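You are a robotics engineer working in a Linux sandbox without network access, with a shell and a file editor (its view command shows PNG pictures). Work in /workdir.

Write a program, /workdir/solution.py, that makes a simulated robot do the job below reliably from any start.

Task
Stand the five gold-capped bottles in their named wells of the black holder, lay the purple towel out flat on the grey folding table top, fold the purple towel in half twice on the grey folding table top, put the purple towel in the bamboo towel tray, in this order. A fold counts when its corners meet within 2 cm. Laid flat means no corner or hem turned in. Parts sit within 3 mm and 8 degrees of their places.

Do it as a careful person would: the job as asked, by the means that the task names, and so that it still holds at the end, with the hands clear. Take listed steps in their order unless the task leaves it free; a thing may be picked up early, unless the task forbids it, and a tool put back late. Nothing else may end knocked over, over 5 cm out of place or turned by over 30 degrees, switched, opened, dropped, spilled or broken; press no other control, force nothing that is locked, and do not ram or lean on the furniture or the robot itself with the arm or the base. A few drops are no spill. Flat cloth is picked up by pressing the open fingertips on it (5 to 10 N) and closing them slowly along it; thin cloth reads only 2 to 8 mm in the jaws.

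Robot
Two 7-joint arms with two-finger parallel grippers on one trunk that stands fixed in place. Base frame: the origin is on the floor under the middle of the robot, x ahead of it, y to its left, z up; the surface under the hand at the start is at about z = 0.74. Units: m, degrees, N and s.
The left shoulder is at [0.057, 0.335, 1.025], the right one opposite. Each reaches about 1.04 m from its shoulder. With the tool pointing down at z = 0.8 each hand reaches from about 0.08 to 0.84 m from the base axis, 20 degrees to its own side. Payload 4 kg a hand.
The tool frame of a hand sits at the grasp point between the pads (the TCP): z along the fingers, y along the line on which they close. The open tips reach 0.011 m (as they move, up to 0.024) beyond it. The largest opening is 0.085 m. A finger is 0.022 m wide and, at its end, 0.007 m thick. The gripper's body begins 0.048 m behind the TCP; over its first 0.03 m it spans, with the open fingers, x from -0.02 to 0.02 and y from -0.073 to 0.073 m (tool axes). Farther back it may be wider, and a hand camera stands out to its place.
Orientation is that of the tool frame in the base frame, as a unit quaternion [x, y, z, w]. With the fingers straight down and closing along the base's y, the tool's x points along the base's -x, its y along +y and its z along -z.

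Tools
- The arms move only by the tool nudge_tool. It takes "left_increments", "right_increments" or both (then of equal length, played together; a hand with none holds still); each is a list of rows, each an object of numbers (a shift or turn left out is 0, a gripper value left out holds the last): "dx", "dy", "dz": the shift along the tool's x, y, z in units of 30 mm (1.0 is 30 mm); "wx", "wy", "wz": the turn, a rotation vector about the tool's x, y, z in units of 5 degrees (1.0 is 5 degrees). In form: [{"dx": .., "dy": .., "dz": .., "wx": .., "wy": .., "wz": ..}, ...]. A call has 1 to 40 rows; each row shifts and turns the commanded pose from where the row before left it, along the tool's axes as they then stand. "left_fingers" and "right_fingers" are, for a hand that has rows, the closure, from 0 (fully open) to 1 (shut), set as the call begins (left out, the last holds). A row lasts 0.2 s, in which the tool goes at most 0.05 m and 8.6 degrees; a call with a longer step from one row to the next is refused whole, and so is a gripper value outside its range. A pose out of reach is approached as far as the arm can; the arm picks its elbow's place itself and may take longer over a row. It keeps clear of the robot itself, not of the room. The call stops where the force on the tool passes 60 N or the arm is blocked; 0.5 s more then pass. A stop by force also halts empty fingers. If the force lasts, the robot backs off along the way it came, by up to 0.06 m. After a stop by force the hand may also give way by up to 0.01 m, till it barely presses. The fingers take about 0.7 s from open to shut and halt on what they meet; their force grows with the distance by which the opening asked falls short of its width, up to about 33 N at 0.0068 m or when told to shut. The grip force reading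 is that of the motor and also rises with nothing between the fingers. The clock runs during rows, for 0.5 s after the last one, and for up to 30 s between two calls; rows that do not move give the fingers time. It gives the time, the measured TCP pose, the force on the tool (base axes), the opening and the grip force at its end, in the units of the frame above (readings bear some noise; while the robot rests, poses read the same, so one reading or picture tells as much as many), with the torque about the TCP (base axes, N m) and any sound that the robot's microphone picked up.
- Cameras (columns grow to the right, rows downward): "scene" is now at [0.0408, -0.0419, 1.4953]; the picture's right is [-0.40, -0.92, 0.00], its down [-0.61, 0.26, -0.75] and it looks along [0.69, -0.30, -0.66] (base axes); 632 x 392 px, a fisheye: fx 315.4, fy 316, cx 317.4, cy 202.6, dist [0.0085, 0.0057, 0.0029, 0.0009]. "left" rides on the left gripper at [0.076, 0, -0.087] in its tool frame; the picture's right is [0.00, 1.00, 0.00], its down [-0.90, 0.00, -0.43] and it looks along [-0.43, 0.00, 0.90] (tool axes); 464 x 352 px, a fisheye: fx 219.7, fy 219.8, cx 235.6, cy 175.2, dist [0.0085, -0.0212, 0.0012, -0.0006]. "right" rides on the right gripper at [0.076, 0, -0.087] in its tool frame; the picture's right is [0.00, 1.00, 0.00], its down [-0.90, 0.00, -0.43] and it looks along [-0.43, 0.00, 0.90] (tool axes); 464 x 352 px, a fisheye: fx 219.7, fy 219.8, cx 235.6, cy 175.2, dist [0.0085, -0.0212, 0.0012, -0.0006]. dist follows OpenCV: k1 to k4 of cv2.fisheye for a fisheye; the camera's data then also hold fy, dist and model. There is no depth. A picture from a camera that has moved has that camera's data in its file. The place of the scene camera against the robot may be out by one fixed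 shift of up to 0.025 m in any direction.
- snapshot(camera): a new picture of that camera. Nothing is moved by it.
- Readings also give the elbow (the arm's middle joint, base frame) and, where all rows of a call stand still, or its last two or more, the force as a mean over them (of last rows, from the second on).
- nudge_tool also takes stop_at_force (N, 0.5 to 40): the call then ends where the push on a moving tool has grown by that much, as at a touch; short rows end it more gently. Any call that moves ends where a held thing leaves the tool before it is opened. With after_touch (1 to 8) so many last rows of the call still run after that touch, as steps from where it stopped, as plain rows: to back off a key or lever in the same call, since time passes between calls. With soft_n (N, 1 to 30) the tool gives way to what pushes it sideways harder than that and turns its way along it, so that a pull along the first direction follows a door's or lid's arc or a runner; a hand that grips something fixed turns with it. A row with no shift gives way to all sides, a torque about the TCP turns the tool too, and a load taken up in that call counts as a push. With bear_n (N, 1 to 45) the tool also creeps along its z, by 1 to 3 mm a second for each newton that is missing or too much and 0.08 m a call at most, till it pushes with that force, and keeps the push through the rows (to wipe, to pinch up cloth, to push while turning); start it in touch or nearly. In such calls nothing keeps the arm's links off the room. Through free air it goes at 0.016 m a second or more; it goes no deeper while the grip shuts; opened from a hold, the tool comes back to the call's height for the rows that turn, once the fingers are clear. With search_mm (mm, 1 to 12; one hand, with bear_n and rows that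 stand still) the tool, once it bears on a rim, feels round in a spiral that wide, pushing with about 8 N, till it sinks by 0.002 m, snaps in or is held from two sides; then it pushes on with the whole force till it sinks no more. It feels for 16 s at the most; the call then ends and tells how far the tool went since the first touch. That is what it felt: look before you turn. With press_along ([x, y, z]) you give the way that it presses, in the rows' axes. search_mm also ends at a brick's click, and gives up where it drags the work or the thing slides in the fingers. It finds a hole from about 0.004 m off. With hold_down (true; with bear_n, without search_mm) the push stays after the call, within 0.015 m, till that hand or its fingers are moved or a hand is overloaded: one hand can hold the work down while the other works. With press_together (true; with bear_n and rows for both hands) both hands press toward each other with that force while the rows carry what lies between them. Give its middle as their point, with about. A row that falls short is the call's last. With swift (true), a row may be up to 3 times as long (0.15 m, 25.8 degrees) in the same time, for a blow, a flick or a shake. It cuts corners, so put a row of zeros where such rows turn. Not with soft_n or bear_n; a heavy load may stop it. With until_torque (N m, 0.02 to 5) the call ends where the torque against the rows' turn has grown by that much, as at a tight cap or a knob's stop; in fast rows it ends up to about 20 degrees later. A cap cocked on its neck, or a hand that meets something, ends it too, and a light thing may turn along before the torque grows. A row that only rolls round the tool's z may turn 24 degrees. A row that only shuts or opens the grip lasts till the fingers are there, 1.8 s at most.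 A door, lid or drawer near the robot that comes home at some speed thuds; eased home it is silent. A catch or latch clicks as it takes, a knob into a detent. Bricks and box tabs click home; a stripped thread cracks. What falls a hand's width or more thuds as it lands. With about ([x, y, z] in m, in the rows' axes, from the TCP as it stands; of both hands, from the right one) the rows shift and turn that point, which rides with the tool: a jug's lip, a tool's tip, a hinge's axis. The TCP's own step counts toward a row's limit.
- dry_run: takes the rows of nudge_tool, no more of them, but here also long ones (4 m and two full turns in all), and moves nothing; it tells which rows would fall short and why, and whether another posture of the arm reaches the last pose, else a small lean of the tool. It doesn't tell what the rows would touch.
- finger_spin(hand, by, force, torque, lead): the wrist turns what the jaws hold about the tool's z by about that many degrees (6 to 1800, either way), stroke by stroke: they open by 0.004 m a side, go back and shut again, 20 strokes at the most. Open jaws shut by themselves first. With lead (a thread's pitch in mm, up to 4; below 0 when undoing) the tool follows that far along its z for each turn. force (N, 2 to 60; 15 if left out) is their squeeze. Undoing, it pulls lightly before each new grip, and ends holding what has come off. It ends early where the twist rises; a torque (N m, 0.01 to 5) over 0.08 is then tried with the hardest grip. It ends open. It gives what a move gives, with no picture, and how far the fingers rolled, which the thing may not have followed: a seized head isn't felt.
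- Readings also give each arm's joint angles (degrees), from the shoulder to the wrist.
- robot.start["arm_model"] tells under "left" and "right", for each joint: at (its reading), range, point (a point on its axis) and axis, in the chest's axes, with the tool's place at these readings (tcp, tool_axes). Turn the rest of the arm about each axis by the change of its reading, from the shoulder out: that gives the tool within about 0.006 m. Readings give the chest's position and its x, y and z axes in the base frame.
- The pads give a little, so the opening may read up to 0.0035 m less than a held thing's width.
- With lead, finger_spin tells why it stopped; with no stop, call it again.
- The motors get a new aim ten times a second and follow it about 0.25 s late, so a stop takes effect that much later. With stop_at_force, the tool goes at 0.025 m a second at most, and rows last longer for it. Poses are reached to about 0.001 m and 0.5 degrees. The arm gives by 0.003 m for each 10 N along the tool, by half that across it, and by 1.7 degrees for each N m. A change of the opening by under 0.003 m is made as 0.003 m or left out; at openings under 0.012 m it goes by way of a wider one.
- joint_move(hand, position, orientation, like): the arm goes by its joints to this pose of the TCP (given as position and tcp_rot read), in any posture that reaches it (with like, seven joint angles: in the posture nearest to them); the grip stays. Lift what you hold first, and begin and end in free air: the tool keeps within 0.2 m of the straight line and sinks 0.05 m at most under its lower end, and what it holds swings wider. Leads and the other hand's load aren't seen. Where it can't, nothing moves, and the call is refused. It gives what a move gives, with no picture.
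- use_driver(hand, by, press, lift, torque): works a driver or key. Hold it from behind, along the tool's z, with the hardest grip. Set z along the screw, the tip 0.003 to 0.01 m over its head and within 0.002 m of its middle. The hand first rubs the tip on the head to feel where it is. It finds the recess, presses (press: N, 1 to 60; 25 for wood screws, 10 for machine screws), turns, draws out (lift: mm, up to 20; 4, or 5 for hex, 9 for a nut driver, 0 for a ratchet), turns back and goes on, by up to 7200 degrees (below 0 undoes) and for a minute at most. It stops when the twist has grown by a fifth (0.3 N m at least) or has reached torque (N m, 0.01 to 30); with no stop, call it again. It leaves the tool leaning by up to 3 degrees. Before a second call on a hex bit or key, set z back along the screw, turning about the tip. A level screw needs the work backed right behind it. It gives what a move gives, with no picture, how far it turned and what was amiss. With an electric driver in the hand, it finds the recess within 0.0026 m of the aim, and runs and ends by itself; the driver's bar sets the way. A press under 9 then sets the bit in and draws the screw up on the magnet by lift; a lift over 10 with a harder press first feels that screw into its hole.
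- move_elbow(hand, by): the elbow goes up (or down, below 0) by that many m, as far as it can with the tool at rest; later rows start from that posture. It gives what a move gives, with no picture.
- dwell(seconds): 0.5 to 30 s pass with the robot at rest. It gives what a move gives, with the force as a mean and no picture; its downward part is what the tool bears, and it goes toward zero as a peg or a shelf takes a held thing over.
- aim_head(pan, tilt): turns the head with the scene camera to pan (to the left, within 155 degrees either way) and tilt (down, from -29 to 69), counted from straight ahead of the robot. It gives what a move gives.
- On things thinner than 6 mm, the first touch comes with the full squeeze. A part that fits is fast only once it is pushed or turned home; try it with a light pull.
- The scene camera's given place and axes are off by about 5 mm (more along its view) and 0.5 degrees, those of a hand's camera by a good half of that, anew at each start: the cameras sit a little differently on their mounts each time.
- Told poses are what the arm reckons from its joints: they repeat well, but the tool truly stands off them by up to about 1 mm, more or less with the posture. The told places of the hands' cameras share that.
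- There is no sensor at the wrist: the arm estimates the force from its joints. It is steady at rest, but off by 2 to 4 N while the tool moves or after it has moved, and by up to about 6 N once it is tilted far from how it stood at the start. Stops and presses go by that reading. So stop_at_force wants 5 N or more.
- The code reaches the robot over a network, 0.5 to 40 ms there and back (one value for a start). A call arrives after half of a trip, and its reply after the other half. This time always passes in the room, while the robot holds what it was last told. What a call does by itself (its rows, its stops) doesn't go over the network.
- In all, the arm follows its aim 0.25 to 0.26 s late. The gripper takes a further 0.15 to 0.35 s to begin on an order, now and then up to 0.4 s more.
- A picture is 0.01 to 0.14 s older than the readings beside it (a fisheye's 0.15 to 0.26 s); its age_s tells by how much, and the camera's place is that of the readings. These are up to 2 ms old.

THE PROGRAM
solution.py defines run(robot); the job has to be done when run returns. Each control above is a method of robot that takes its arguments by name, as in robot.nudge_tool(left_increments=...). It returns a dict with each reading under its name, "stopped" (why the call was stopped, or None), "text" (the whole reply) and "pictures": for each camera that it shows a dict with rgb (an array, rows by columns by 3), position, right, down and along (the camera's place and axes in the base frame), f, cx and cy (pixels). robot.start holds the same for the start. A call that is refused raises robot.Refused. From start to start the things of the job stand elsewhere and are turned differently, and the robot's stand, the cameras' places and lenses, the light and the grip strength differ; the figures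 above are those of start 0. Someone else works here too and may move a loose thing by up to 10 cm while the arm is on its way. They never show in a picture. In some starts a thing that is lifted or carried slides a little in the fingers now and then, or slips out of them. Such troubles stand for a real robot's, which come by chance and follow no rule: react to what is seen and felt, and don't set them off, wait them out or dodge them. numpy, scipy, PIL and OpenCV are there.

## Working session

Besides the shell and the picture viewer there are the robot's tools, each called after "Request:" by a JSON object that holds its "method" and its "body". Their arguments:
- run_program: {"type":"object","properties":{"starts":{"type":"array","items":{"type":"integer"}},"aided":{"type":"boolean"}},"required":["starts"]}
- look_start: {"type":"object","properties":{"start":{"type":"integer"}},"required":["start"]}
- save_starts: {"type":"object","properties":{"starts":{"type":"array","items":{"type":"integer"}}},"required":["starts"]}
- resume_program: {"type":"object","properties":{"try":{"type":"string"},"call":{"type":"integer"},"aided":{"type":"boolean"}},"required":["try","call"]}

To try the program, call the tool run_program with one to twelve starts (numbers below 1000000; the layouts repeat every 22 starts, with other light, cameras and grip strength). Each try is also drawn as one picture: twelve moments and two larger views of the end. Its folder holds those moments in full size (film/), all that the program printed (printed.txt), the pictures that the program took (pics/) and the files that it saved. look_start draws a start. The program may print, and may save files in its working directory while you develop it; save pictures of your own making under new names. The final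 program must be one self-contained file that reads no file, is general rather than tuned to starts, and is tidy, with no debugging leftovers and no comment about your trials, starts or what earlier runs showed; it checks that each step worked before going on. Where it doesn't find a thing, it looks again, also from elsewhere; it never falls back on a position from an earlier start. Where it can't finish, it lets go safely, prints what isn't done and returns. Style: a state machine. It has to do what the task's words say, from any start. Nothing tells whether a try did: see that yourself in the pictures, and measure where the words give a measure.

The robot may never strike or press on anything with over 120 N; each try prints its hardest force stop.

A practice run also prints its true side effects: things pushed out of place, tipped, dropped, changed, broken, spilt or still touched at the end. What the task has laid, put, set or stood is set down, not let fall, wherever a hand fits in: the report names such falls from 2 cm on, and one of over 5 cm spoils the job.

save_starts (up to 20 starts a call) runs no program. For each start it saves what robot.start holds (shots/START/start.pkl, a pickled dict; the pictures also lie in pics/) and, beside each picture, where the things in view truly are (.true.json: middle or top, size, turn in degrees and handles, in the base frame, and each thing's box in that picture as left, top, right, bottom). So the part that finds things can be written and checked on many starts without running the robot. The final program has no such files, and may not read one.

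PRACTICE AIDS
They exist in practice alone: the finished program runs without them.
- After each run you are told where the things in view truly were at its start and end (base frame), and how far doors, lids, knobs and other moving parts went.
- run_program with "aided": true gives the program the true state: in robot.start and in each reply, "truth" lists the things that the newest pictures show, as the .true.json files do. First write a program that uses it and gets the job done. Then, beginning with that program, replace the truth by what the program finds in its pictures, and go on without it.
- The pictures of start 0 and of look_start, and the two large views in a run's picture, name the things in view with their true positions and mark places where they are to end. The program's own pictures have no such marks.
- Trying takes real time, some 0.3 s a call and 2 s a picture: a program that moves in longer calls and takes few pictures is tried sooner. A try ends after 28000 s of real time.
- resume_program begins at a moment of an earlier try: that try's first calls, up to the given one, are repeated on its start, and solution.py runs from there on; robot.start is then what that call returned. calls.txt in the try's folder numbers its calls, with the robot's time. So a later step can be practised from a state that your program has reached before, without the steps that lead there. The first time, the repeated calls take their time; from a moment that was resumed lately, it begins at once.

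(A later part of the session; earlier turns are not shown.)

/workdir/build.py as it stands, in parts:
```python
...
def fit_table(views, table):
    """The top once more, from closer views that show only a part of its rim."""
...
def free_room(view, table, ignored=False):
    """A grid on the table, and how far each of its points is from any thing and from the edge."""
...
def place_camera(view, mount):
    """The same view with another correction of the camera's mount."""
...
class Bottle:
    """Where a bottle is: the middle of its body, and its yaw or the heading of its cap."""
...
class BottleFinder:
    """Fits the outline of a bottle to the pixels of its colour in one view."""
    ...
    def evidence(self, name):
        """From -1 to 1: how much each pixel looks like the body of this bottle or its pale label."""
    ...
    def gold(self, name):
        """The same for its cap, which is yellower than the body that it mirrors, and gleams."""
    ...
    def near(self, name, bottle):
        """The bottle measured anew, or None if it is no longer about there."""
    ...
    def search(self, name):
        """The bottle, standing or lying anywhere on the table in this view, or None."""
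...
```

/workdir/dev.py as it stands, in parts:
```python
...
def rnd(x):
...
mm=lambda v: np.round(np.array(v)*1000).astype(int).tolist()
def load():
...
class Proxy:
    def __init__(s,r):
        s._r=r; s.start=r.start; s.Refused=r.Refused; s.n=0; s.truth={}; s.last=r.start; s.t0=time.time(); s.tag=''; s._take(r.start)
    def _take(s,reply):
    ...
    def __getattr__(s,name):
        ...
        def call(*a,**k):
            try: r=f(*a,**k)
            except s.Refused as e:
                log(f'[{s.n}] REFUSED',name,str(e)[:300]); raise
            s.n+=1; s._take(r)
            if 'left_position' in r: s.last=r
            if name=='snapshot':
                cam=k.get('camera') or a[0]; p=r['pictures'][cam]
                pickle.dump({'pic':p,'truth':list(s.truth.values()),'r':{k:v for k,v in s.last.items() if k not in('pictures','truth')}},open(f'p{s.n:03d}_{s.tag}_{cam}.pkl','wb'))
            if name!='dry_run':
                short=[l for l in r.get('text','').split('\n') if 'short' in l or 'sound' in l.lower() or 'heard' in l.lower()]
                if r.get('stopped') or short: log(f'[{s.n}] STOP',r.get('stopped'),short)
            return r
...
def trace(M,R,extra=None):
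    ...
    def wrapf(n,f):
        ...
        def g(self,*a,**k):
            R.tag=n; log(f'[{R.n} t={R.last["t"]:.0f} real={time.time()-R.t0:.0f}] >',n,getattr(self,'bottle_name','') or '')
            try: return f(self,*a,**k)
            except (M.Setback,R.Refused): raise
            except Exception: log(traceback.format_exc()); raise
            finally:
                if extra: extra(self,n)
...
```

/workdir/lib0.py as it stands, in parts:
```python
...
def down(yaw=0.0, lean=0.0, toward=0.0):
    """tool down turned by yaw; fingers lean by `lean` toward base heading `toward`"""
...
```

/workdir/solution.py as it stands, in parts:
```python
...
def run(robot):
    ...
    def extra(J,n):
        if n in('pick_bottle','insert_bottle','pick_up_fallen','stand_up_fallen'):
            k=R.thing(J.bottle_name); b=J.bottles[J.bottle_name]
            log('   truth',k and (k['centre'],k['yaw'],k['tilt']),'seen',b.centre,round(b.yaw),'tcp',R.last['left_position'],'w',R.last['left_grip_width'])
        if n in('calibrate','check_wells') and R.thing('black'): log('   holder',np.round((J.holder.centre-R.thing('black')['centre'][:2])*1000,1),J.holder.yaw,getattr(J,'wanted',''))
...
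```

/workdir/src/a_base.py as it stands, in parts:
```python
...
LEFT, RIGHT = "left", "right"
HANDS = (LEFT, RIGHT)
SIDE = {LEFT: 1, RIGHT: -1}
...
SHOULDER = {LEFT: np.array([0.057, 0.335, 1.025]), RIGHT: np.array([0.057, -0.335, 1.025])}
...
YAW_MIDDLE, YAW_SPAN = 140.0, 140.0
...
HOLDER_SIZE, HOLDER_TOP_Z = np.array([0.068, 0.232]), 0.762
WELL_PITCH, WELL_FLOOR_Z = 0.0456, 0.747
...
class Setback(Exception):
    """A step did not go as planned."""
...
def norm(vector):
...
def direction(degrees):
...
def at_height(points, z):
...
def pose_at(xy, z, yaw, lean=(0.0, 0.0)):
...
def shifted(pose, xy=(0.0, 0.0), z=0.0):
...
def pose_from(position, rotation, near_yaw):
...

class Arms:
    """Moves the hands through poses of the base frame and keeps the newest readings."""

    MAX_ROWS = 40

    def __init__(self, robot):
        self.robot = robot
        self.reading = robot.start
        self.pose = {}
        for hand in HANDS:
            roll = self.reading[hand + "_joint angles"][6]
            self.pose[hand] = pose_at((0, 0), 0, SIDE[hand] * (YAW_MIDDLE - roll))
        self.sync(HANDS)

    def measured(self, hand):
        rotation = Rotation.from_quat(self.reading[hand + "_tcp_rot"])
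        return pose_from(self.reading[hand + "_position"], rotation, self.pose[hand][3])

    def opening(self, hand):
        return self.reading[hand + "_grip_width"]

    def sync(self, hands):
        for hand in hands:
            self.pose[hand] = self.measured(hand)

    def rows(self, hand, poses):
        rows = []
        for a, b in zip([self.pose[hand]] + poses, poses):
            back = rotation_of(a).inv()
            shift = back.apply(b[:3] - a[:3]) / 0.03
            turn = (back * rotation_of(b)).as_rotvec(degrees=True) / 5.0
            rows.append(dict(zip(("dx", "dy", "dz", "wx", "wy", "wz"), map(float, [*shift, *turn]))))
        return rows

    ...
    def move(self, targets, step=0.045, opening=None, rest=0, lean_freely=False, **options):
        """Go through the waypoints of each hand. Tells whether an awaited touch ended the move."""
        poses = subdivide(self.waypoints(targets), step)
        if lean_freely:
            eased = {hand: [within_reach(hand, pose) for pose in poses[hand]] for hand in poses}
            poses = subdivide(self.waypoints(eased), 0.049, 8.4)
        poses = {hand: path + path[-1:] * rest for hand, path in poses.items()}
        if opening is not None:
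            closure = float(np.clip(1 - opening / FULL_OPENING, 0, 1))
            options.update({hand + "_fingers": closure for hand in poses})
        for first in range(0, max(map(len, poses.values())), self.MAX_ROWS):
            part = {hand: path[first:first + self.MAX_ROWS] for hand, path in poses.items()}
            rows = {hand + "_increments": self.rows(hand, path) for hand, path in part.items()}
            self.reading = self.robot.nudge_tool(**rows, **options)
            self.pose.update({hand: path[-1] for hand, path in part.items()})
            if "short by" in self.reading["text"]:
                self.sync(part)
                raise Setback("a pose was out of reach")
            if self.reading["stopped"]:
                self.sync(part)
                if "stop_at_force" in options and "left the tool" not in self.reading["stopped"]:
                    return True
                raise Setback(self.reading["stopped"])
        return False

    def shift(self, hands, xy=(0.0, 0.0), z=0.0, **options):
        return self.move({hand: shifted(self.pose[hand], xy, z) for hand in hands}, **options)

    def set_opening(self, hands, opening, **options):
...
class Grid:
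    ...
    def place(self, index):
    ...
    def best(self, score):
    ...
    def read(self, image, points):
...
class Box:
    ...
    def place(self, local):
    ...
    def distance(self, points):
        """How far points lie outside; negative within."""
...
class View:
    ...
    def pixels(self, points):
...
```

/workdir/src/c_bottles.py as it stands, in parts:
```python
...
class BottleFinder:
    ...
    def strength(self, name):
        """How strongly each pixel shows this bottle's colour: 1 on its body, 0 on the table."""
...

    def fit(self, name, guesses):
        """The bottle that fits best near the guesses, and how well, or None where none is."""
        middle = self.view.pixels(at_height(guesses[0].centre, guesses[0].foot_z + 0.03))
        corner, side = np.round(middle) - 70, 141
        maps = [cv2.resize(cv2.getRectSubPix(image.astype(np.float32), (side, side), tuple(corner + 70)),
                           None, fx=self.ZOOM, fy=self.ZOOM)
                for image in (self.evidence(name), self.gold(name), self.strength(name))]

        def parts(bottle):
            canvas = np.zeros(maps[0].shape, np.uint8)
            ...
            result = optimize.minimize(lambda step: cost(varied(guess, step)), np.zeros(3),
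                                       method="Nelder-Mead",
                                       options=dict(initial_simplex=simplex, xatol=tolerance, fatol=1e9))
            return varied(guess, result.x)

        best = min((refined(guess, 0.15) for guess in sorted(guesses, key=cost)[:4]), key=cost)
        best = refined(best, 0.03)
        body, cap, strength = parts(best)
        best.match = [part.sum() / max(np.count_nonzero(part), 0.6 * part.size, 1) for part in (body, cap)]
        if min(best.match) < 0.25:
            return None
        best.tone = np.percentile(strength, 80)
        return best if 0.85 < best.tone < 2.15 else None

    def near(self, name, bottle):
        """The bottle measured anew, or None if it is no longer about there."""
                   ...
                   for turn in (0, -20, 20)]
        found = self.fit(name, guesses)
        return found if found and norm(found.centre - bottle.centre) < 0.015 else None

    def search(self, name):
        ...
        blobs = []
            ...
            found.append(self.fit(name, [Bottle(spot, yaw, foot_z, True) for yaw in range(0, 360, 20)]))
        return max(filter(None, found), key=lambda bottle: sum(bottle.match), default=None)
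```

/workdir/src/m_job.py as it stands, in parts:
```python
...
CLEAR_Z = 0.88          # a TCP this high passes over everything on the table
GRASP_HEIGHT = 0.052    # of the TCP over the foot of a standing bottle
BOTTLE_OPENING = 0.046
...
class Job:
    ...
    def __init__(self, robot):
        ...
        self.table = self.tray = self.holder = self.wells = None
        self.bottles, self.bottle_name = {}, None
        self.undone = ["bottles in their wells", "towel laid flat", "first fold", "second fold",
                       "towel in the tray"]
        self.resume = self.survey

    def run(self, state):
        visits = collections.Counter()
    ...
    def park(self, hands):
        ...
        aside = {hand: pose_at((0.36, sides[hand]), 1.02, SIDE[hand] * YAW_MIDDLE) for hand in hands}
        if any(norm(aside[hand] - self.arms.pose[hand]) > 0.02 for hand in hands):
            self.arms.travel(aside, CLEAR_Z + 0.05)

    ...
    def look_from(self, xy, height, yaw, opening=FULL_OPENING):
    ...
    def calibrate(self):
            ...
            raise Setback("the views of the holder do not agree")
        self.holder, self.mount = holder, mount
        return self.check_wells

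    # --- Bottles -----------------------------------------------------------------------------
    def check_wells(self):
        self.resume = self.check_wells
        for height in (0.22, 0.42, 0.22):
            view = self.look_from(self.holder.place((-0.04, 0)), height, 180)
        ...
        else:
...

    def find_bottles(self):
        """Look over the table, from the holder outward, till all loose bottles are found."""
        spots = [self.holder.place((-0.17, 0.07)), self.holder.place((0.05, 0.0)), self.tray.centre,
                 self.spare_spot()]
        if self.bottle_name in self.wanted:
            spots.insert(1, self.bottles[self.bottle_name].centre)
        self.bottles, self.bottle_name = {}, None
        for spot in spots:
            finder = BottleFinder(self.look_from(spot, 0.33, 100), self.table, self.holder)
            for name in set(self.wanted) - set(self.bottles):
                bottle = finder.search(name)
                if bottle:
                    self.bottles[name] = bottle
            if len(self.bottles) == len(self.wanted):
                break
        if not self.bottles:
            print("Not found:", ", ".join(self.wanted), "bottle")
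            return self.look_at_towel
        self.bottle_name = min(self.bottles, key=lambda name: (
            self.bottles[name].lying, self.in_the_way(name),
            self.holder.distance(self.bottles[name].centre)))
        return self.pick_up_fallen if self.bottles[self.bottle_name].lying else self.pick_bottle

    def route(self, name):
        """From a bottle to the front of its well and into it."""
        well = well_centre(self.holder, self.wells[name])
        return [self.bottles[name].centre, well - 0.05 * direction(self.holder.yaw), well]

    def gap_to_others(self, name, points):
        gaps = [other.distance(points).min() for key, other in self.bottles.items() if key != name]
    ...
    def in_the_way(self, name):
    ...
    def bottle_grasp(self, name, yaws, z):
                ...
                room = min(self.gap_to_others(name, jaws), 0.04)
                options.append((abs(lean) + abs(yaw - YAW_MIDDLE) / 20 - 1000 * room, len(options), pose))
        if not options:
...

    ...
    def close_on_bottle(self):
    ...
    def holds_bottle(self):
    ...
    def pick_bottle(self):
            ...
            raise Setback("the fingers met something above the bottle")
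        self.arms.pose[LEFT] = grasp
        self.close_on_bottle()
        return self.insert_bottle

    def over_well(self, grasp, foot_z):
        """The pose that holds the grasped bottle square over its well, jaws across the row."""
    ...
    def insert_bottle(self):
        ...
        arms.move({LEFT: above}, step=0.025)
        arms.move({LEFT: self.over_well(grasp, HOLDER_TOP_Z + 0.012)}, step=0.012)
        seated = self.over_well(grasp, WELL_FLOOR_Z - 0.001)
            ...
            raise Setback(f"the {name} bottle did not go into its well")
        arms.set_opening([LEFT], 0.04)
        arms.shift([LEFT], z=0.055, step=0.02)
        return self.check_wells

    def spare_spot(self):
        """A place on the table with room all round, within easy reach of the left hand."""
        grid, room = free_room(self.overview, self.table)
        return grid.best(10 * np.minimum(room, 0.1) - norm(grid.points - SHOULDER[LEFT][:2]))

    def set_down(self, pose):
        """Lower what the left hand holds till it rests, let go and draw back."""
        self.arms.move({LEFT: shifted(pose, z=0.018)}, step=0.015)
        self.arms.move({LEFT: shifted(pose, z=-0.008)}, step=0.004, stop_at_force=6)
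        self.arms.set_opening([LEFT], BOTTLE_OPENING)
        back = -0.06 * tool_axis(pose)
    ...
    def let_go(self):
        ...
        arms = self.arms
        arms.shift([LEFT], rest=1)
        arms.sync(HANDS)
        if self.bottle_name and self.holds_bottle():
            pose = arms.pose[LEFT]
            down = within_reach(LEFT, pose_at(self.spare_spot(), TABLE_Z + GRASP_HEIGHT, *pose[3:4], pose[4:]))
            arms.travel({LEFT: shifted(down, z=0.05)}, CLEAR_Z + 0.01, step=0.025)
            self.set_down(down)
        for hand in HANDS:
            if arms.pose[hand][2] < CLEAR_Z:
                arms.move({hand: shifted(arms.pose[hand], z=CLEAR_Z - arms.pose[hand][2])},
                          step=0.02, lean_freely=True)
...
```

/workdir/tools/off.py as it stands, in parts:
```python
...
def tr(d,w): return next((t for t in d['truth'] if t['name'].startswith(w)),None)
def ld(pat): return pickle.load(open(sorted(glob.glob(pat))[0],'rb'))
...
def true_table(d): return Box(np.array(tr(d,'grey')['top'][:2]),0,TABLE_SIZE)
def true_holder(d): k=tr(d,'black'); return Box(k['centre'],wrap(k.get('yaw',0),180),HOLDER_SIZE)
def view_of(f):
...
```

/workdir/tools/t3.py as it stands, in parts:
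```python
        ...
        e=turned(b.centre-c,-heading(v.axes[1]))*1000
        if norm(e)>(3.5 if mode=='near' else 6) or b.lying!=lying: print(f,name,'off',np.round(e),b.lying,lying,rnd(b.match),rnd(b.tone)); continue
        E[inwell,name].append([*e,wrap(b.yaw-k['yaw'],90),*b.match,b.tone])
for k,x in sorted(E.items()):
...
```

```bash
cd /workdir; python - <<'E'
s=open('src/a_base.py').read()
old=s[s.index('class Arms:'):s.index('    def rows(self, hand, poses):')]
new='''class Arms:
    """Moves the hands through poses of the base frame and keeps the newest readings."""

    MAX_ROWS = 40

    def __init__(self, robot):
        self.robot = robot
        self.pose = {}
        for hand in HANDS:
            roll = robot.start[hand + "_joint angles"][6]
            self.pose[hand] = pose_at((0, 0), 0, SIDE[hand] * (YAW_MIDDLE - roll))
        self.take(robot.start)

    def take(self, reading):
        self.reading = reading
        for hand in HANDS:
            rotation = Rotation.from_quat(reading[hand + "_tcp_rot"])
            self.pose[hand] = pose_from(reading[hand + "_position"], rotation, self.pose[hand][3])

    def opening(self, hand):
        return self.reading[hand + "_grip_width"]

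'''
s=s.replace(old,new)
old=s[s.index('            self.reading = self.robot.nudge_tool(**rows, **options)'):s.index('    def shift(self, hands')]
new='''            reading = self.robot.nudge_tool(**rows, **options)
            for hand, path in part.items():
                self.pose[hand] = path[len(path) // 2 if reading["stopped"] else -1]
            self.take(reading)
            if "short by" in reading["text"]:
                raise Setback("a pose was out of reach")
            if reading["stopped"]:
                if "stop_at_force" in options and "left the tool" not in reading["stopped"]:
                    return True
                raise Setback(reading["stopped"])
        return False

'''
s=s.replace(old,new)
open('src/a_base.py','w').write(s)

s=open('src/m_job.py').read()
s=s.replace('GRASP_HEIGHT = 0.052','GRASP_HEIGHT = 0.049')
s=s.replace('''        self.bottles, self.bottle_name = {}, None
        self.undone''','''        self.wanted, self.bottles, self.bottle_name = [], {}, None
        self.undone''')
s=s.replace('''        self.holder, self.mount = holder, mount
''','''        self.holder, self.mount = holder, mount
        self.table = fit_table([place_camera(view, mount) for view in views], self.table)
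''')
old=s[s.index('    def find_bottles(self):'):s.index('    def route(self, name):')]
new='''    def find_bottles(self):
        """Look down on the table, where they were last and all round, till all are found."""
        spots = [self.holder.place((-0.17, 0.07))]
        spots += [self.bottles[name].centre for name in self.wanted if name in self.bottles]
        spots += [self.holder.place(local) for local in
                  ((-0.27, 0.07), (0.0, 0.0), (-0.15, -0.15), (0.15, 0.05), (0.05, -0.2))]
        found, visited = {}, []
        while spots and len(found) < len(self.wanted):
            spot = spots.pop(0)
            if any(norm(spot - earlier) < 0.06 for earlier in visited):
                continue
            visited.append(spot)
            finder = BottleFinder(self.look_from(spot, 0.33, 100), self.table, self.holder)
            for name in set(self.wanted) - set(found):
                bottle = finder.search(name)
                if bottle and norm(bottle.centre - spot) < (0.08 if bottle.lying else 0.18):
                    found[name] = bottle
                elif bottle:
                    spots.insert(0, bottle.centre)
        self.bottles = found
        if not found:
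            print("Not found:", ", ".join(self.wanted), "bottle")
            return self.look_at_towel
        self.bottle_name = min(found, key=lambda name: (
            self.setbacks[name] // 2, found[name].lying, self.in_the_way(name),
            self.holder.distance(found[name].centre)))
        return self.pick_up_fallen if found[self.bottle_name].lying else self.pick_bottle

'''
s=s.replace(old,new)
s=s.replace('''        self.resume = self.survey
''','''        self.resume = self.survey
        self.setbacks = collections.Counter()
''',1)
s=s.replace('''                options.append((abs(lean) + abs(yaw - YAW_MIDDLE) / 20 - 1000 * room, len(options), pose))''',
'''                liked = YAW_MIDDLE + 90 * (self.setbacks[name] % 2)
                options.append((abs(lean) + abs(yaw - liked) / 20 - 1000 * room, len(options), pose))''')
s=s.replace('''        self.arms.pose[LEFT] = grasp
        self.close_on_bottle()''','''        self.close_on_bottle()''')
old=s[s.index('        arms.move({LEFT: self.over_well(grasp, HOLDER_TOP_Z + 0.012)}'):s.index('        arms.set_opening([LEFT], 0.04)')]
new='''        for offset in (0.0, 0.003, -0.003, 0.006, -0.006):
            aside = offset * direction(above[3])
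            clear, entered, seated = (shifted(self.over_well(grasp, z), aside) for z in
                                      (HOLDER_TOP_Z + 0.008, HOLDER_TOP_Z - 0.007, WELL_FLOOR_Z + 0.001))
            arms.move({LEFT: clear}, step=0.012)
            if not arms.move({LEFT: entered}, step=0.0025, stop_at_force=11):
                break
            arms.shift([LEFT], z=0.008)
        else:
            raise Setback(f"the {name} bottle did not go into its well")
        arms.move({LEFT: seated}, step=0.003, stop_at_force=14)
'''
s=s.replace(old,new)
s=s.replace('''        arms.shift([LEFT], z=0.055, step=0.02)
        return self.check_wells''','''        arms.shift([LEFT], z=0.055, step=0.02)
        self.bottles[name] = Bottle(seated[:2], self.holder.yaw, WELL_FLOOR_Z)
        return self.check_wells''')
old=s[s.index('    def spare_spot(self):'):s.index('    def set_down(self, pose):')]
new='''    def spare_spot(self):
        """A place on the table with room all round, within easy reach of the left hand."""
        grid, room = free_room(self.overview, self.table)
        for name, bottle in self.bottles.items():
            if name != self.bottle_name:
                room = np.minimum(room, norm(grid.points - bottle.centre) - 0.04)
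        reach = norm(grid.points - SHOULDER[LEFT][:2])
        return grid.best(10 * np.minimum(room, 0.1) - abs(reach - 0.64) + 0.2 * grid.points[..., 0])

'''
s=s.replace(old,new)
s=s.replace('''        arms.shift([LEFT], rest=1)
        arms.sync(HANDS)
        if self.bottle_name and self.holds_bottle():
            pose = arms.pose[LEFT]
''','''        arms.shift([LEFT], rest=1)
        pose = arms.pose[LEFT]
        if self.bottle_name:
            self.setbacks[self.bottle_name] += 1
            self.bottles[self.bottle_name] = Bottle(pose[:2], 0.0)
        if self.bottle_name and self.holds_bottle():
''')
s=s.replace('''            self.set_down(down)
        for hand in HANDS:''','''            self.set_down(down)
            self.bottles[self.bottle_name] = Bottle(down[:2], 0.0)
        self.bottle_name = None
        for hand in HANDS:''')
s=s.replace('''        self.resume = self.check_wells
''','''        self.resume, self.bottle_name = self.check_wells, None
''')
open('src/m_job.py','w').write(s)
s=open('dev.py').read()
s=s.replace("pickle.dump({'pic':p,","pickle.dump({**({'mount':s.J.mount} if s.J is not None and s.J.mount.any() else {}),'pic':p,")
s=s.replace("s.tag='';","s.tag=''; s.J=None;")
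s=s.replace("R.tag=n;","R.tag=n; R.J=self;")
open('dev.py','w').write(s)
s=open('solution.py').read()
s=s.replace("        if n in('pick_bottle','insert_bottle','pick_up_fallen','stand_up_fallen'):","        if n in('pick_bottle','insert_bottle','pick_up_fallen','stand_up_fallen') and J.bottle_name:")
open('solution.py','w').write(s)
E
grep -n "sync\|measured" src/*.py; python -c "import dev; dev.load()"
```

```text
src/c_bottles.py:112:        """The bottle measured anew, or None if it is no longer about there."""
```

```bash
cd /workdir; sed -i 's/if any(norm(aside\[hand\] - self.arms.pose\[hand\]) > 0.02 for hand in hands):/if any(norm((aside[hand] - self.arms.pose[hand])[:3]) > 0.02 for hand in hands):/' src/m_job.py; python -c "import dev; dev.load()"
```

```text
(no output)
```

Request:
{"method": "resume_program", "body": {"try": "runs/023_start116", "call": 43, "aided": true}}

```text
start 116: the program ran to its end; ended at 1043 s after 592 calls; force stops 0; side effects: none; picture: runs/025_start116/film.png
truly, at the start (base frame, m): green cuticle gel bottle middle [0.501, 0.392, 0.777], turned 85.0 degrees; blue primer bottle middle [0.442, 0.353, 0.777], turned 115.0 degrees; pink base coat bottle middle [0.452, 0.428, 0.777], turned -172.0 degrees; red color coat bottle middle [0.55, 0.334, 0.777], turned -152.0 degrees; white top coat bottle middle [0.377, 0.363, 0.777], turned -134.0 degrees; purple towel middle [0.776, 0.05, 0.76], its own corners [[0.86, 0.148, 0.748], [0.791, 0.048, 0.742], [0.867, -0.005, 0.764], [0.642, 0.022, 0.743]], 29% lying open; grey folding table top top [0.62, -0.17, 0.74], turned -90.0 degrees; towel tray top [0.48, 0.17, 0.745], turned -90.0 degrees; bamboo towel tray middle [0.48, 0.17, 0.751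], turned -90.0 degrees; black bottle holder middle [0.67, 0.302, 0.751], turned -90.0 degrees
truly, at the end (base frame, m): green cuticle gel bottle middle [0.67, 0.394, 0.784], turned -2.0 degrees; blue primer bottle middle [0.667, 0.349, 0.784], turned 88.0 degrees; pink base coat bottle middle [0.666, 0.303, 0.784], turned 179.0 degrees; red color coat bottle middle [0.665, 0.257, 0.784], turned -92.0 degrees; white top coat bottle middle [0.663, 0.211, 0.784], turned 178.0 degrees; purple towel middle [0.776, 0.05, 0.76], its own corners [[0.86, 0.148, 0.748], [0.791, 0.048, 0.742], [0.867, -0.005, 0.764], [0.642, 0.022, 0.743]], 29% lying open; grey folding table top top [0.62, -0.17, 0.74], turned -90.0 degrees; towel tray top [0.48, 0.17, 0.745], turned -90.0 degrees; folded yellow t-shirt middle [0.48, -0.644, 0.771], turned -89.0 degrees; folded yellow t-shirt middle [0.49, -0.64, 0.75], turned -91.0 degrees; bamboo towel tray middle [0.48, 0.17, 0.751], turned -90.0 degrees; black bottle holder middle [0.666, 0.302, 0.751], turned -92.0 degrees
pick_up_fallen: the jaws did not close on the bottle's sides
Not done: bottles in their wells; towel laid flat; first fold; second fold; towel in the tray
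```

```bash
cd /workdir; cut -c1-200 runs/025_start116/log.txt | head -90; ls runs/025_start116 | sed -n 1,60p | tr '\n' ' '
```

```text
[0 t=68 real=0] > survey 
[3 t=73 real=10] > calibrate 
   holder [-1.2, 0.9] -0.0083 []
[13 t=90 real=39] > check_wells 
   holder [-0.6, 0.7] -0.0328 ['white', 'pink', 'blue', 'green']
[15 t=97 real=50] > find_bottles 
[17 t=101 real=57] > pick_bottle white
   truth [[0.377, 0.363, 0.777], -133.0, 0] seen [0.3765, 0.3632] 47 tcp [0.3764, 0.3637, 0.7889] w 0.0279
[22 t=111 real=70] > insert_bottle white
   truth [[0.669, 0.211, 0.784], 180.0, 0] seen [0.6694, 0.2115] 0 tcp [0.6688, 0.2119, 0.8519] w 0.04
[31 t=124 real=99] > check_wells white
   holder [-1.0, 0.6] -0.104 ['pink', 'blue', 'green']
[33 t=128 real=107] > find_bottles 
[35 t=132 real=115] > pick_bottle green
   truth [[0.501, 0.393, 0.777], 85.0, 0] seen [0.5001, 0.3929] 85 tcp [0.5002, 0.3932, 0.7889] w 0.0279
[40 t=142 real=129] > insert_bottle green
   truth [[0.67, 0.394, 0.784], 0.0, 0] seen [0.6692, 0.3938] 0 tcp [0.6689, 0.3925, 0.853] w 0.04
[49 t=156 real=159] > check_wells green
   holder [-1.2, 0.3] -0.0448 ['white', 'pink', 'blue']
[51 t=160 real=167] > find_bottles 
[55 t=168 real=182] > pick_bottle white
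   truth [[0.669, 0.21, 0.784], -179.0, 1] seen [0.6689, 0.2115] 1 tcp [0.6693, 0.2113, 0.7969] w 0.0279
[60 t=176 real=195] > insert_bottle white
   truth [[0.669, 0.21, 0.784], 180.0, 0] seen [0.6688, 0.2111] 0 tcp [0.6684, 0.2103, 0.8526] w 0.04
[69 t=188 real=220] > check_wells white
   holder [-1.3, 0.4] -0.0474 ['white', 'pink', 'blue']
[71 t=192 real=226] > find_bottles 
[75 t=200 real=240] > pick_bottle white
   truth [[0.669, 0.21, 0.784], 180.0, 1] seen [0.6688, 0.2105] 0 tcp [0.6683, 0.2107, 0.7964] w 0.0279
[80 t=209 real=252] > insert_bottle white
   truth [[0.669, 0.211, 0.784], 180.0, 0] seen [0.6686, 0.2112] 0 tcp [0.6689, 0.2115, 0.8528] w 0.04
[89 t=220 real=274] > check_wells white
   holder [-0.2, 0.3] -0.2623 ['pink', 'blue']
[91 t=224 real=280] > find_bottles 
[93 t=228 real=287] > pick_bottle pink
   truth [[0.452, 0.428, 0.777], -172.0, 0] seen [0.4516, 0.4291] 98 tcp [0.4517, 0.4284, 0.7886] w 0.0279
[98 t=237 real=300] > insert_bottle pink
   truth [[0.669, 0.302, 0.784], -180.0, 0] seen [0.6688, 0.3023] 0 tcp [0.6689, 0.3024, 0.8526] w 0.04
[107 t=250 real=326] > check_wells pink
   holder [-0.5, 0.3] -0.1686 ['white', 'blue']
[109 t=254 real=332] > find_bottles 
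[113 t=261 real=345] > pick_bottle white
   truth [[0.668, 0.211, 0.784], 180.0, 1] seen [0.6684, 0.2109] 180 tcp [0.6681, 0.2112, 0.7967] w 0.0279
[118 t=270 real=359] > insert_bottle white
   truth [[0.669, 0.21, 0.784], 180.0, 0] seen [0.6682, 0.2111] 0 tcp [0.668, 0.2108, 0.8518] w 0.04
[127 t=281 real=382] > check_wells white
   holder [-0.8, 0.4] -0.3912 ['blue']
[129 t=285 real=388] > find_bottles 
[131 t=289 real=396] > pick_up_fallen blue
   truth [[0.549, 0.41, 0.754], 41.0, 90] seen [0.5592, 0.3496] 311 tcp [0.5595, 0.3496, 0.7672] w 0.046
PRINT pick_up_fallen: the jaws did not close on the bottle's sides
[138 t=300 real=415] > recover blue
[140 t=303 real=420] > check_wells 
   holder [-0.6, 0.1] -0.3709 ['white', 'blue']
[142 t=306 real=428] > find_bottles 
[146 t=314 real=442] > pick_bottle white
   truth [[0.668, 0.211, 0.784], 179.0, 0] seen [0.6682, 0.2111] -1 tcp [0.6679, 0.2121, 0.7958] w 0.0279
[151 t=323 real=458] > insert_bottle white
   truth [[0.668, 0.21, 0.784], 180.0, 0] seen [0.6678, 0.2109] 0 tcp [0.6678, 0.2105, 0.8524] w 0.04
[160 t=334 real=484] > check_wells white
   holder [-1.2, 0.9] -0.5136 ['white', 'blue']
[162 t=338 real=491] > find_bottles 
[166 t=346 real=507] > pick_bottle white
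   truth [[0.668, 0.21, 0.784], 180.0, 0] seen [0.6673, 0.21] 0 tcp [0.6677, 0.211, 0.795] w 0.0279
[171 t=355 real=519] > insert_bottle white
   truth [[0.667, 0.21, 0.784], 179.0, 0] seen [0.667, 0.2117] -1 tcp [0.6663, 0.2117, 0.8523] w 0.04
[180 t=366 real=546] > check_wells white
   holder [-1.3, 0.5] -0.7366 ['white', 'blue']
[182 t=370 real=556] > find_bottles 
[186 t=378 real=572] > pick_bottle white
   truth [[0.667, 0.21, 0.784], 179.0, 0] seen [0.6666, 0.2103] -1 tcp [0.6664, 0.2101, 0.7972] w 0.0279
[191 t=387 real=587] > insert_bottle white
   truth [[0.667, 0.211, 0.784], 179.0, 0] seen [0.6666, 0.2113] -1 tcp [0.6667, 0.2107, 0.8519] w 0.04
[200 t=398 real=613] > check_wells white
   holder [-1.3, 1.0] -0.7591 ['white', 'blue']
[202 t=402 real=621] > find_bottles 
[206 t=410 real=637] > pick_bottle white
   truth [[0.667, 0.211, 0.784], 179.0, 0] seen [0.6668, 0.2115] -1 tcp [0.6667, 0.2113, 0.7964] w 0.0279
[211 t=420 real=652] > insert_bottle white
   truth [[0.667, 0.211, 0.784], 179.0, 0] seen [0.6665, 0.2118] -1 tcp [0.666, 0.2115, 0.8523] w 0.04
[220 t=431 real=679] > check_wells white
   holder [-0.4, 0.7] -0.8632 ['blue']
[222 t=435 real=687] > find_bottles 
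[224 t=439 real=692] > pick_up_fallen blue
[233] STOP stopped in row 7 (left hand): the force on the tool changed by as much as was asked; the commanded pose now lies on the row's line, as far along as the tool got []
   truth [[0.548, -0.059, 0.754], -74.0, 90] seen [0.5655, -0.0525] 195 tcp [0.5661, -0.0521, 0.8271] w 0.046
[235 t=460 real=727] > find_bottles blue
[239 t=467 real=741] > pick_up_fallen blue
   truth [[0.548, -0.059, 0.754], -74.0, 90] seen [0.5644, -0.0532] 196 tcp [0.5557, 0.0046, 0.9706] w 0.0847
[239 t=467 real=741] > stand_up_fallen blue
calls.txt film film.png log.txt p003_survey_scene.pkl p005_calibrate_left.pkl p007_calibrate_left.pkl p009_calibrate_left.pkl p011_calibrate_left.pkl p013_calibrate_left.pkl p015_check_wells_left.pkl p017_find_bottles_left.pkl p019_pick_bottle_left.pkl p025_insert_bottle_left.pkl p033_check_wells_left.pkl p035_find_bottles_left.pkl p037_pick_bottle_left.pkl p043_insert_bottle_left.pkl p051_check_wells_left.pkl p053_find_bottles_left.pkl p055_find_bottles_left.pkl p057_pick_bottle_left.pkl p063_insert_bottle_left.pkl p071_check_wells_left.pkl p073_find_bottles_left.pkl p075_find_bottles_left.pkl p077_pick_bottle_left.pkl p083_insert_bottle_left.pkl p091_check_wells_left.pkl p093_find_bottles_left.pkl p095_pick_bottle_left.pkl p101_insert_bottle_left.pkl p109_check_wells_left.pkl p111_find_bottles_left.pkl p113_find_bottles_left.pkl p115_pick_bottle_left.pkl p121_insert_bottle_left.pkl p129_check_wells_left.pkl p131_find_bottles_left.pkl p133_pick_up_fallen_left.pkl p142_check_wells_left.pkl p144_find_bottles_left.pkl p146_find_bottles_left.pkl p148_pick_bottle_left.pkl p154_insert_bottle_left.pkl p162_check_wells_left.pkl p164_find_bottles_left.pkl p166_find_bottles_left.pkl p168_pick_bottle_left.pkl p174_insert_bottle_left.pkl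 p182_check_wells_left.pkl p184_find_bottles_left.pkl p186_find_bottles_left.pkl p188_pick_bottle_left.pkl p194_insert_bottle_left.pkl p202_check_wells_left.pkl p204_find_bottles_left.pkl p206_find_bottles_left.pkl p208_pick_bottle_left.pkl p214_insert_bottle_left.pkl 
```

```bash
cd /workdir; R=runs/025_start116; python tools/pk.py v/a.jpg 1 3 $R/p051* $R/p131* $R/p133* $R/p142* $R/p237* $R/p239*; python - <<'E'
import sys; sys.path.insert(0,'tools')
from off import *
for p in (17,131,133,142,224,226,237,239): 
    d=ld(f'runs/025_start116/p{p:03d}*'); print(p,tr(d,'blue'))
E
cut -c1-200 runs/025_start116/log.txt | sed -n 90,125p
```

```text
17 {'name': 'blue primer bottle', 'centre': [0.571, 0.335, 0.754], 'size': [0.028, 0.028, 0.074], 'yaw': 41.0, 'tilt': 90, 'foot_top_z': [0.74, 0.768]}
131 {'name': 'blue primer bottle', 'centre': [0.571, 0.335, 0.754], 'size': [0.028, 0.028, 0.074], 'yaw': 41.0, 'tilt': 90, 'foot_top_z': [0.74, 0.768]}
133 {'name': 'blue primer bottle', 'centre': [0.571, 0.335, 0.754], 'size': [0.028, 0.028, 0.074], 'yaw': 41.0, 'tilt': 90, 'foot_top_z': [0.74, 0.768]}
142 {'name': 'blue primer bottle', 'centre': [0.549, 0.41, 0.754], 'size': [0.028, 0.028, 0.074], 'yaw': 41.0, 'tilt': 90, 'foot_top_z': [0.74, 0.768]}
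224 {'name': 'blue primer bottle', 'centre': [0.549, 0.41, 0.754], 'size': [0.028, 0.028, 0.074], 'yaw': 41.0, 'tilt': 90, 'foot_top_z': [0.74, 0.768]}
226 {'name': 'blue primer bottle', 'centre': [0.549, 0.41, 0.754], 'size': [0.028, 0.028, 0.074], 'yaw': 41.0, 'tilt': 90, 'foot_top_z': [0.74, 0.768]}
237 {'name': 'blue primer bottle', 'centre': [0.548, -0.059, 0.754], 'size': [0.028, 0.028, 0.074], 'yaw': -74.0, 'tilt': 90, 'foot_top_z': [0.74, 0.768]}
239 {'name': 'blue primer bottle', 'centre': [0.548, -0.059, 0.754], 'size': [0.028, 0.028, 0.074], 'yaw': -74.0, 'tilt': 90, 'foot_top_z': [0.74, 0.768]}
[239 t=467 real=741] > stand_up_fallen blue
[247] STOP stopped in row 7 (left hand): the force on the tool changed by as much as was asked; the commanded pose now lies on the row's line, as far along as the tool got []
   truth [[0.576, -0.063, 0.777], 53.0, 0] seen [0.5644, -0.0532] 196 tcp [0.523, -0.0211, 0.7992] w 0.046
[249 t=488 real=780] > find_bottles blue
[253 t=496 real=792] > pick_bottle blue
   truth [[0.575, -0.062, 0.777], 52.0, 0] seen [0.575, -0.0627] 52 tcp [0.5739, -0.0627, 0.7893] w 0.0279
[258 t=507 real=808] > insert_bottle blue
   truth [[0.668, 0.349, 0.784], 89.0, 0] seen [0.6683, 0.3483] -1 tcp [0.6681, 0.3481, 0.8523] w 0.04
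[267 t=520 real=836] > check_wells blue
   holder [-0.8, 1.1] -0.717 ['white']
[269 t=524 real=842] > find_bottles 
[273 t=532 real=856] > pick_bottle white
   truth [[0.666, 0.211, 0.784], 179.0, 0] seen [0.666, 0.211] -1 tcp [0.6659, 0.2118, 0.7954] w 0.0279
[278 t=541 real=866] > insert_bottle white
   truth [[0.666, 0.211, 0.784], 179.0, 0] seen [0.6661, 0.2119] -1 tcp [0.6659, 0.2117, 0.8525] w 0.04
[287 t=552 real=885] > check_wells white
   holder [-0.9, 0.9] -1.0004 ['white']
[289 t=556 real=890] > find_bottles 
[293 t=564 real=902] > pick_bottle white
   truth [[0.666, 0.211, 0.784], 180.0, 0] seen [0.6655, 0.2109] 0 tcp [0.6655, 0.2105, 0.7961] w 0.0279
[298 t=573 real=912] > insert_bottle white
   truth [[0.665, 0.211, 0.784], 179.0, 0] seen [0.6655, 0.2117] -1 tcp [0.6649, 0.212, 0.8519] w 0.04
[307 t=585 real=933] > check_wells white
   holder [-1.2, 0.8] -1.0961 ['white']
[309 t=589 real=940] > find_bottles 
[313 t=596 real=952] > pick_bottle white
   truth [[0.666, 0.211, 0.784], 179.0, 0] seen [0.6649, 0.2107] -1 tcp [0.6656, 0.2103, 0.796] w 0.0279
[318 t=605 real=962] > insert_bottle white
   truth [[0.666, 0.211, 0.784], 179.0, 0] seen [0.6651, 0.2116] -1 tcp [0.6652, 0.2117, 0.852] w 0.04
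[327 t=616 real=982] > check_wells white
   holder [-1.2, 0.9] -1.1155 ['white']
[329 t=620 real=989] > find_bottles 
[333 t=628 real=1006] > pick_bottle white
   truth [[0.666, 0.211, 0.784], 179.0, 0] seen [0.6655, 0.2113] 89 tcp [0.6658, 0.212, 0.7952] w 0.0279
[338 t=637 real=1023] > insert_bottle white
   truth [[0.666, 0.211, 0.784], 179.0, 0] seen [0.665, 0.2117] -1 tcp [0.6648, 0.2112, 0.8522] w 0.04
```

View /workdir/v/a.jpg

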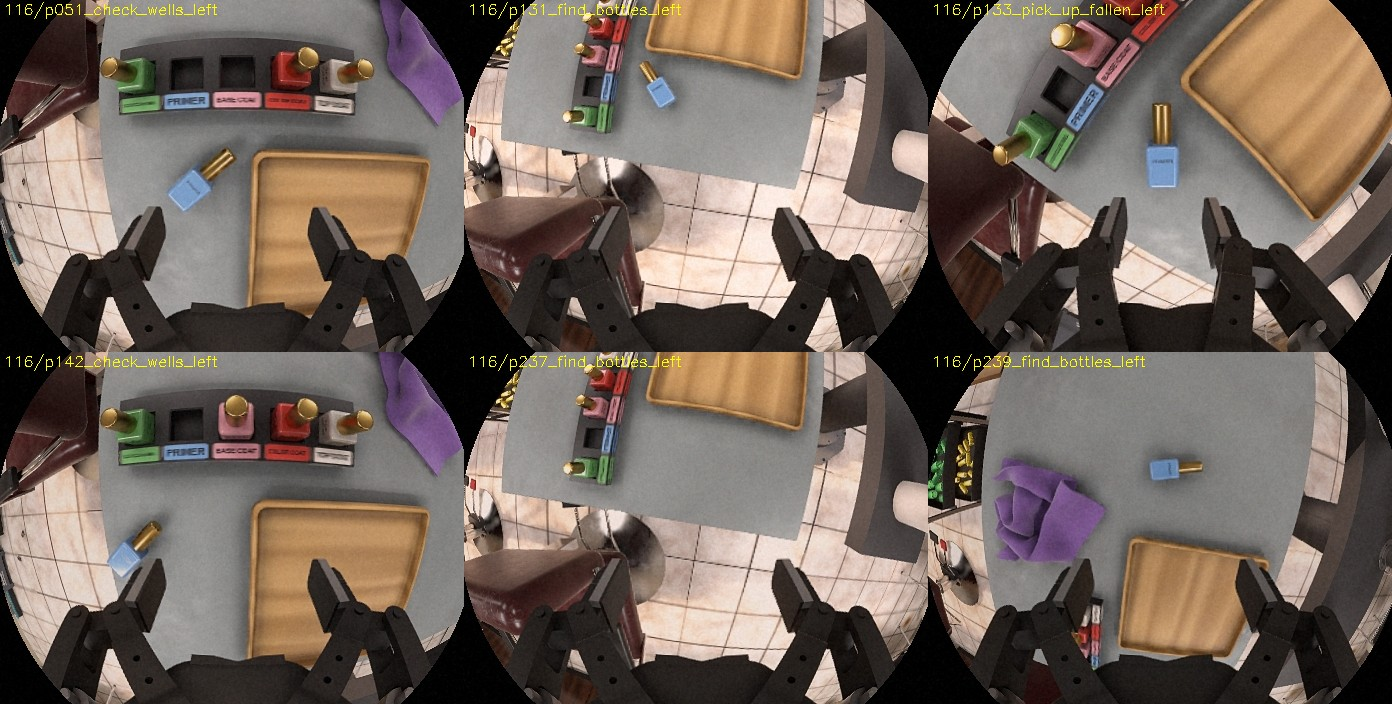

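```bash
cd /workdir; python - <<'E'
import sys; sys.path.insert(0,'tools')
from off import *
ims=[]
for f in ['025_start116/p051','025_start116/p142','025_start116/p091','024_start131/p107','024_start122/p033','024_start124/p061','024_start121/p100','024_start111/p100']:
    fs=glob.glob('runs/'+f+'*check*')
    if not fs: print('no',f); continue
    d,v=view_of(fs[0]); F=BottleFinder(v,true_table(d),true_holder(d)); name='white'; k=tr(d,name); c=np.array(k['centre'][:2])
    b=F.near(name,Bottle(c,k['yaw'],WELL_FLOOR_Z)); print(f,b and (mm(b.centre-c),rnd(b.match)))
    p=np.int32(v.pixels(at_height(c,.785))); col=[]
    for im in (v.image[...,::-1],np.dstack([(F.evidence(name)+1)*127]*3),np.dstack([(F.gold(name)+1)*127]*3)):
        col.append(cv2.resize(im[p[1]-35:p[1]+35,p[0]-35:p[0]+35].astype(np.uint8),None,fx=3,fy=3,interpolation=cv2.INTER_NEAREST))
    ims.append(np.vstack(col))
cv2.imwrite('v/a.jpg',np.hstack(ims))
E
```

```text
025_start116/p051 None
025_start116/p142 None
025_start116/p091 ([-1, 0], [0.2626, 0.9214])
024_start131/p107 ([0, -1], [0.7207, 0.8978])
no 024_start122/p033
024_start124/p061 ([0, 1], [0.7629, 0.882])
no 024_start121/p100
024_start111/p100 ([0, 0], [0.532, 0.8796])
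```

View /workdir/v/a.jpg

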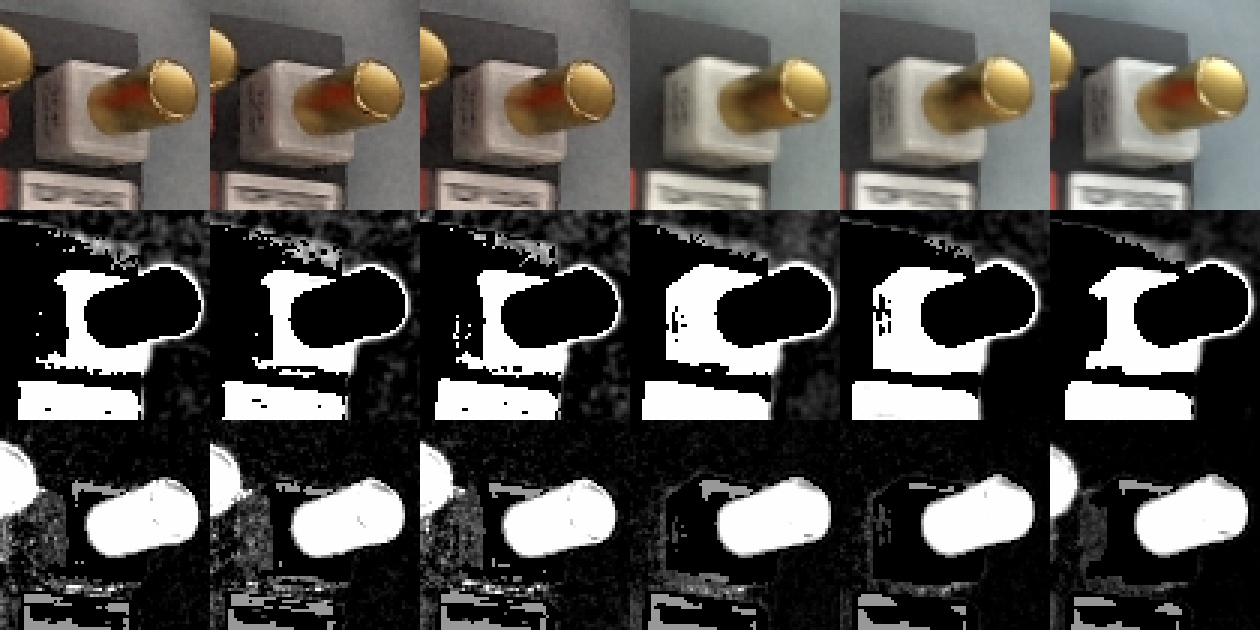

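```bash
cd /workdir; python - <<'E'
s=open('src/c_bottles.py').read()
old=s[s.index('        best.match = [part'):s.index('    def near(self')]
new='''        body_match, cap_match = (part.sum() / max(np.count_nonzero(part), 0.6 * part.size, 1)
                                 for part in (body, cap))
        if body_match < least_match or cap_match < 0.3 or not strength.size:
            return None
        best.match = body_match + cap_match
        return best if 0.85 < np.percentile(strength, 80) < 2.15 else None

'''
s=s.replace(old,new)
s=s.replace("def fit(self, name, guesses):","def fit(self, name, guesses, least_match=0.25):")
s=s.replace('"""The bottle that fits best near the guesses, and how well, or None where none is."""','"""The bottle that fits best near the guesses, or None where none is."""')
s=s.replace("found = self.fit(name, guesses)","found = self.fit(name, guesses, 0.0)")
s=s.replace("key=lambda bottle: sum(bottle.match)","key=lambda bottle: bottle.match")
open('src/c_bottles.py','w').write(s)
s=open('tools/t3.py').read()
s=s.replace(",rnd(b.tone)","").replace("*b.match,b.tone","b.match,0,0")
open('tools/t3.py','w').write(s)
E
(python tools/t3.py near '024*/p0*pick_b*' '024*/p0[0-9]*check_w*' > v/o1.txt 2>&1 ) & (python tools/t3.py near '025*/p[0-2]*check_w*' > v/o2.txt 2>&1); wait; cat v/o1.txt v/o2.txt
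```

```text
(False, 'blue') 7 mean [ 0.73  0.19 -0.13  1.66  0.    0.  ] sd [0.95 0.4  0.68] max [2.  1.1 1.5] minmatch [1.47 0.   0.  ] maxtone 0.0
(False, 'green') 8 mean [0.13 0.06 0.03 1.58 0.   0.  ] sd [0.54 0.49 1.17] max [0.8 0.9 2.4] minmatch [1.2 0.  0. ] maxtone 0.0
(False, 'pink') 7 mean [0.14 0.25 0.21 1.68 0.   0.  ] sd [0.68 0.47 0.83] max [1.1 0.8 1.4] minmatch [1.52 0.   0.  ] maxtone 0.0
(False, 'red') 8 mean [0.71 0.21 0.32 1.69 0.   0.  ] sd [0.35 0.36 0.52] max [1.1 0.9 1. ] minmatch [1.55 0.   0.  ] maxtone 0.0
(False, 'white') 7 mean [-0.13  0.02  0.58  1.58  0.    0.  ] sd [0.37 0.33 1.37] max [0.7 0.6 2.3] minmatch [1.34 0.   0.  ] maxtone 0.0
(True, 'blue') 16 mean [-0.05 -1.49  1.02  1.53  0.    0.  ] sd [0.38 0.6  1.63] max [0.7 2.3 3.5] minmatch [1.42 0.   0.  ] maxtone 0.0
(True, 'green') 11 mean [-0.37 -0.82  3.29  1.74  0.    0.  ] sd [0.62 0.35 1.93] max [1.6 1.6 5.6] minmatch [1.63 0.   0.  ] maxtone 0.0
(True, 'pink') 11 mean [-1.09  0.14  1.61  1.69  0.    0.  ] sd [0.61 0.77 2.17] max [1.9 1.3 4.7] minmatch [1.67 0.   0.  ] maxtone 0.0
(True, 'red') 16 mean [-0.82  1.73 -1.11  1.56  0.    0.  ] sd [0.61 0.76 1.31] max [1.6 2.7 3.9] minmatch [1.51 0.   0.  ] maxtone 0.0
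(True, 'white') 12 mean [-0.59  0.84  0.11  1.41  0.    0.  ] sd [0.69 1.11 0.92] max [1.9 2.7 1.4] minmatch [1.17 0.   0.  ] maxtone 0.0
(True, 'blue') 2 mean [ 0.14 -0.93 -0.87  1.5   0.    0.  ] sd [0.05 0.13 1.41] max [0.2 1.1 2.3] minmatch [1.47 0.   0.  ] maxtone 0.0
(True, 'green') 12 mean [ 0.49 -0.35  0.03  1.77  0.    0.  ] sd [0.16 0.21 0.74] max [0.8 0.8 1.5] minmatch [1.71 0.   0.  ] maxtone 0.0
(True, 'pink') 9 mean [ 0.03 -0.62 -1.7   1.7   0.    0.  ] sd [0.26 0.38 1.24] max [0.6 1.4 3.2] minmatch [1.68 0.   0.  ] maxtone 0.0
(True, 'red') 14 mean [-0.27  1.34 -2.31  1.5   0.    0.  ] sd [0.33 0.42 0.9 ] max [0.8 2.3 3.9] minmatch [1.42 0.   0.  ] maxtone 0.0
(True, 'white') 13 mean [ 0.95 -0.08  1.48  1.15  0.    0.  ] sd [0.28 0.37 1.13] max [1.5 0.8 3. ] minmatch [1.05 0.   0.  ] maxtone 0.0
```

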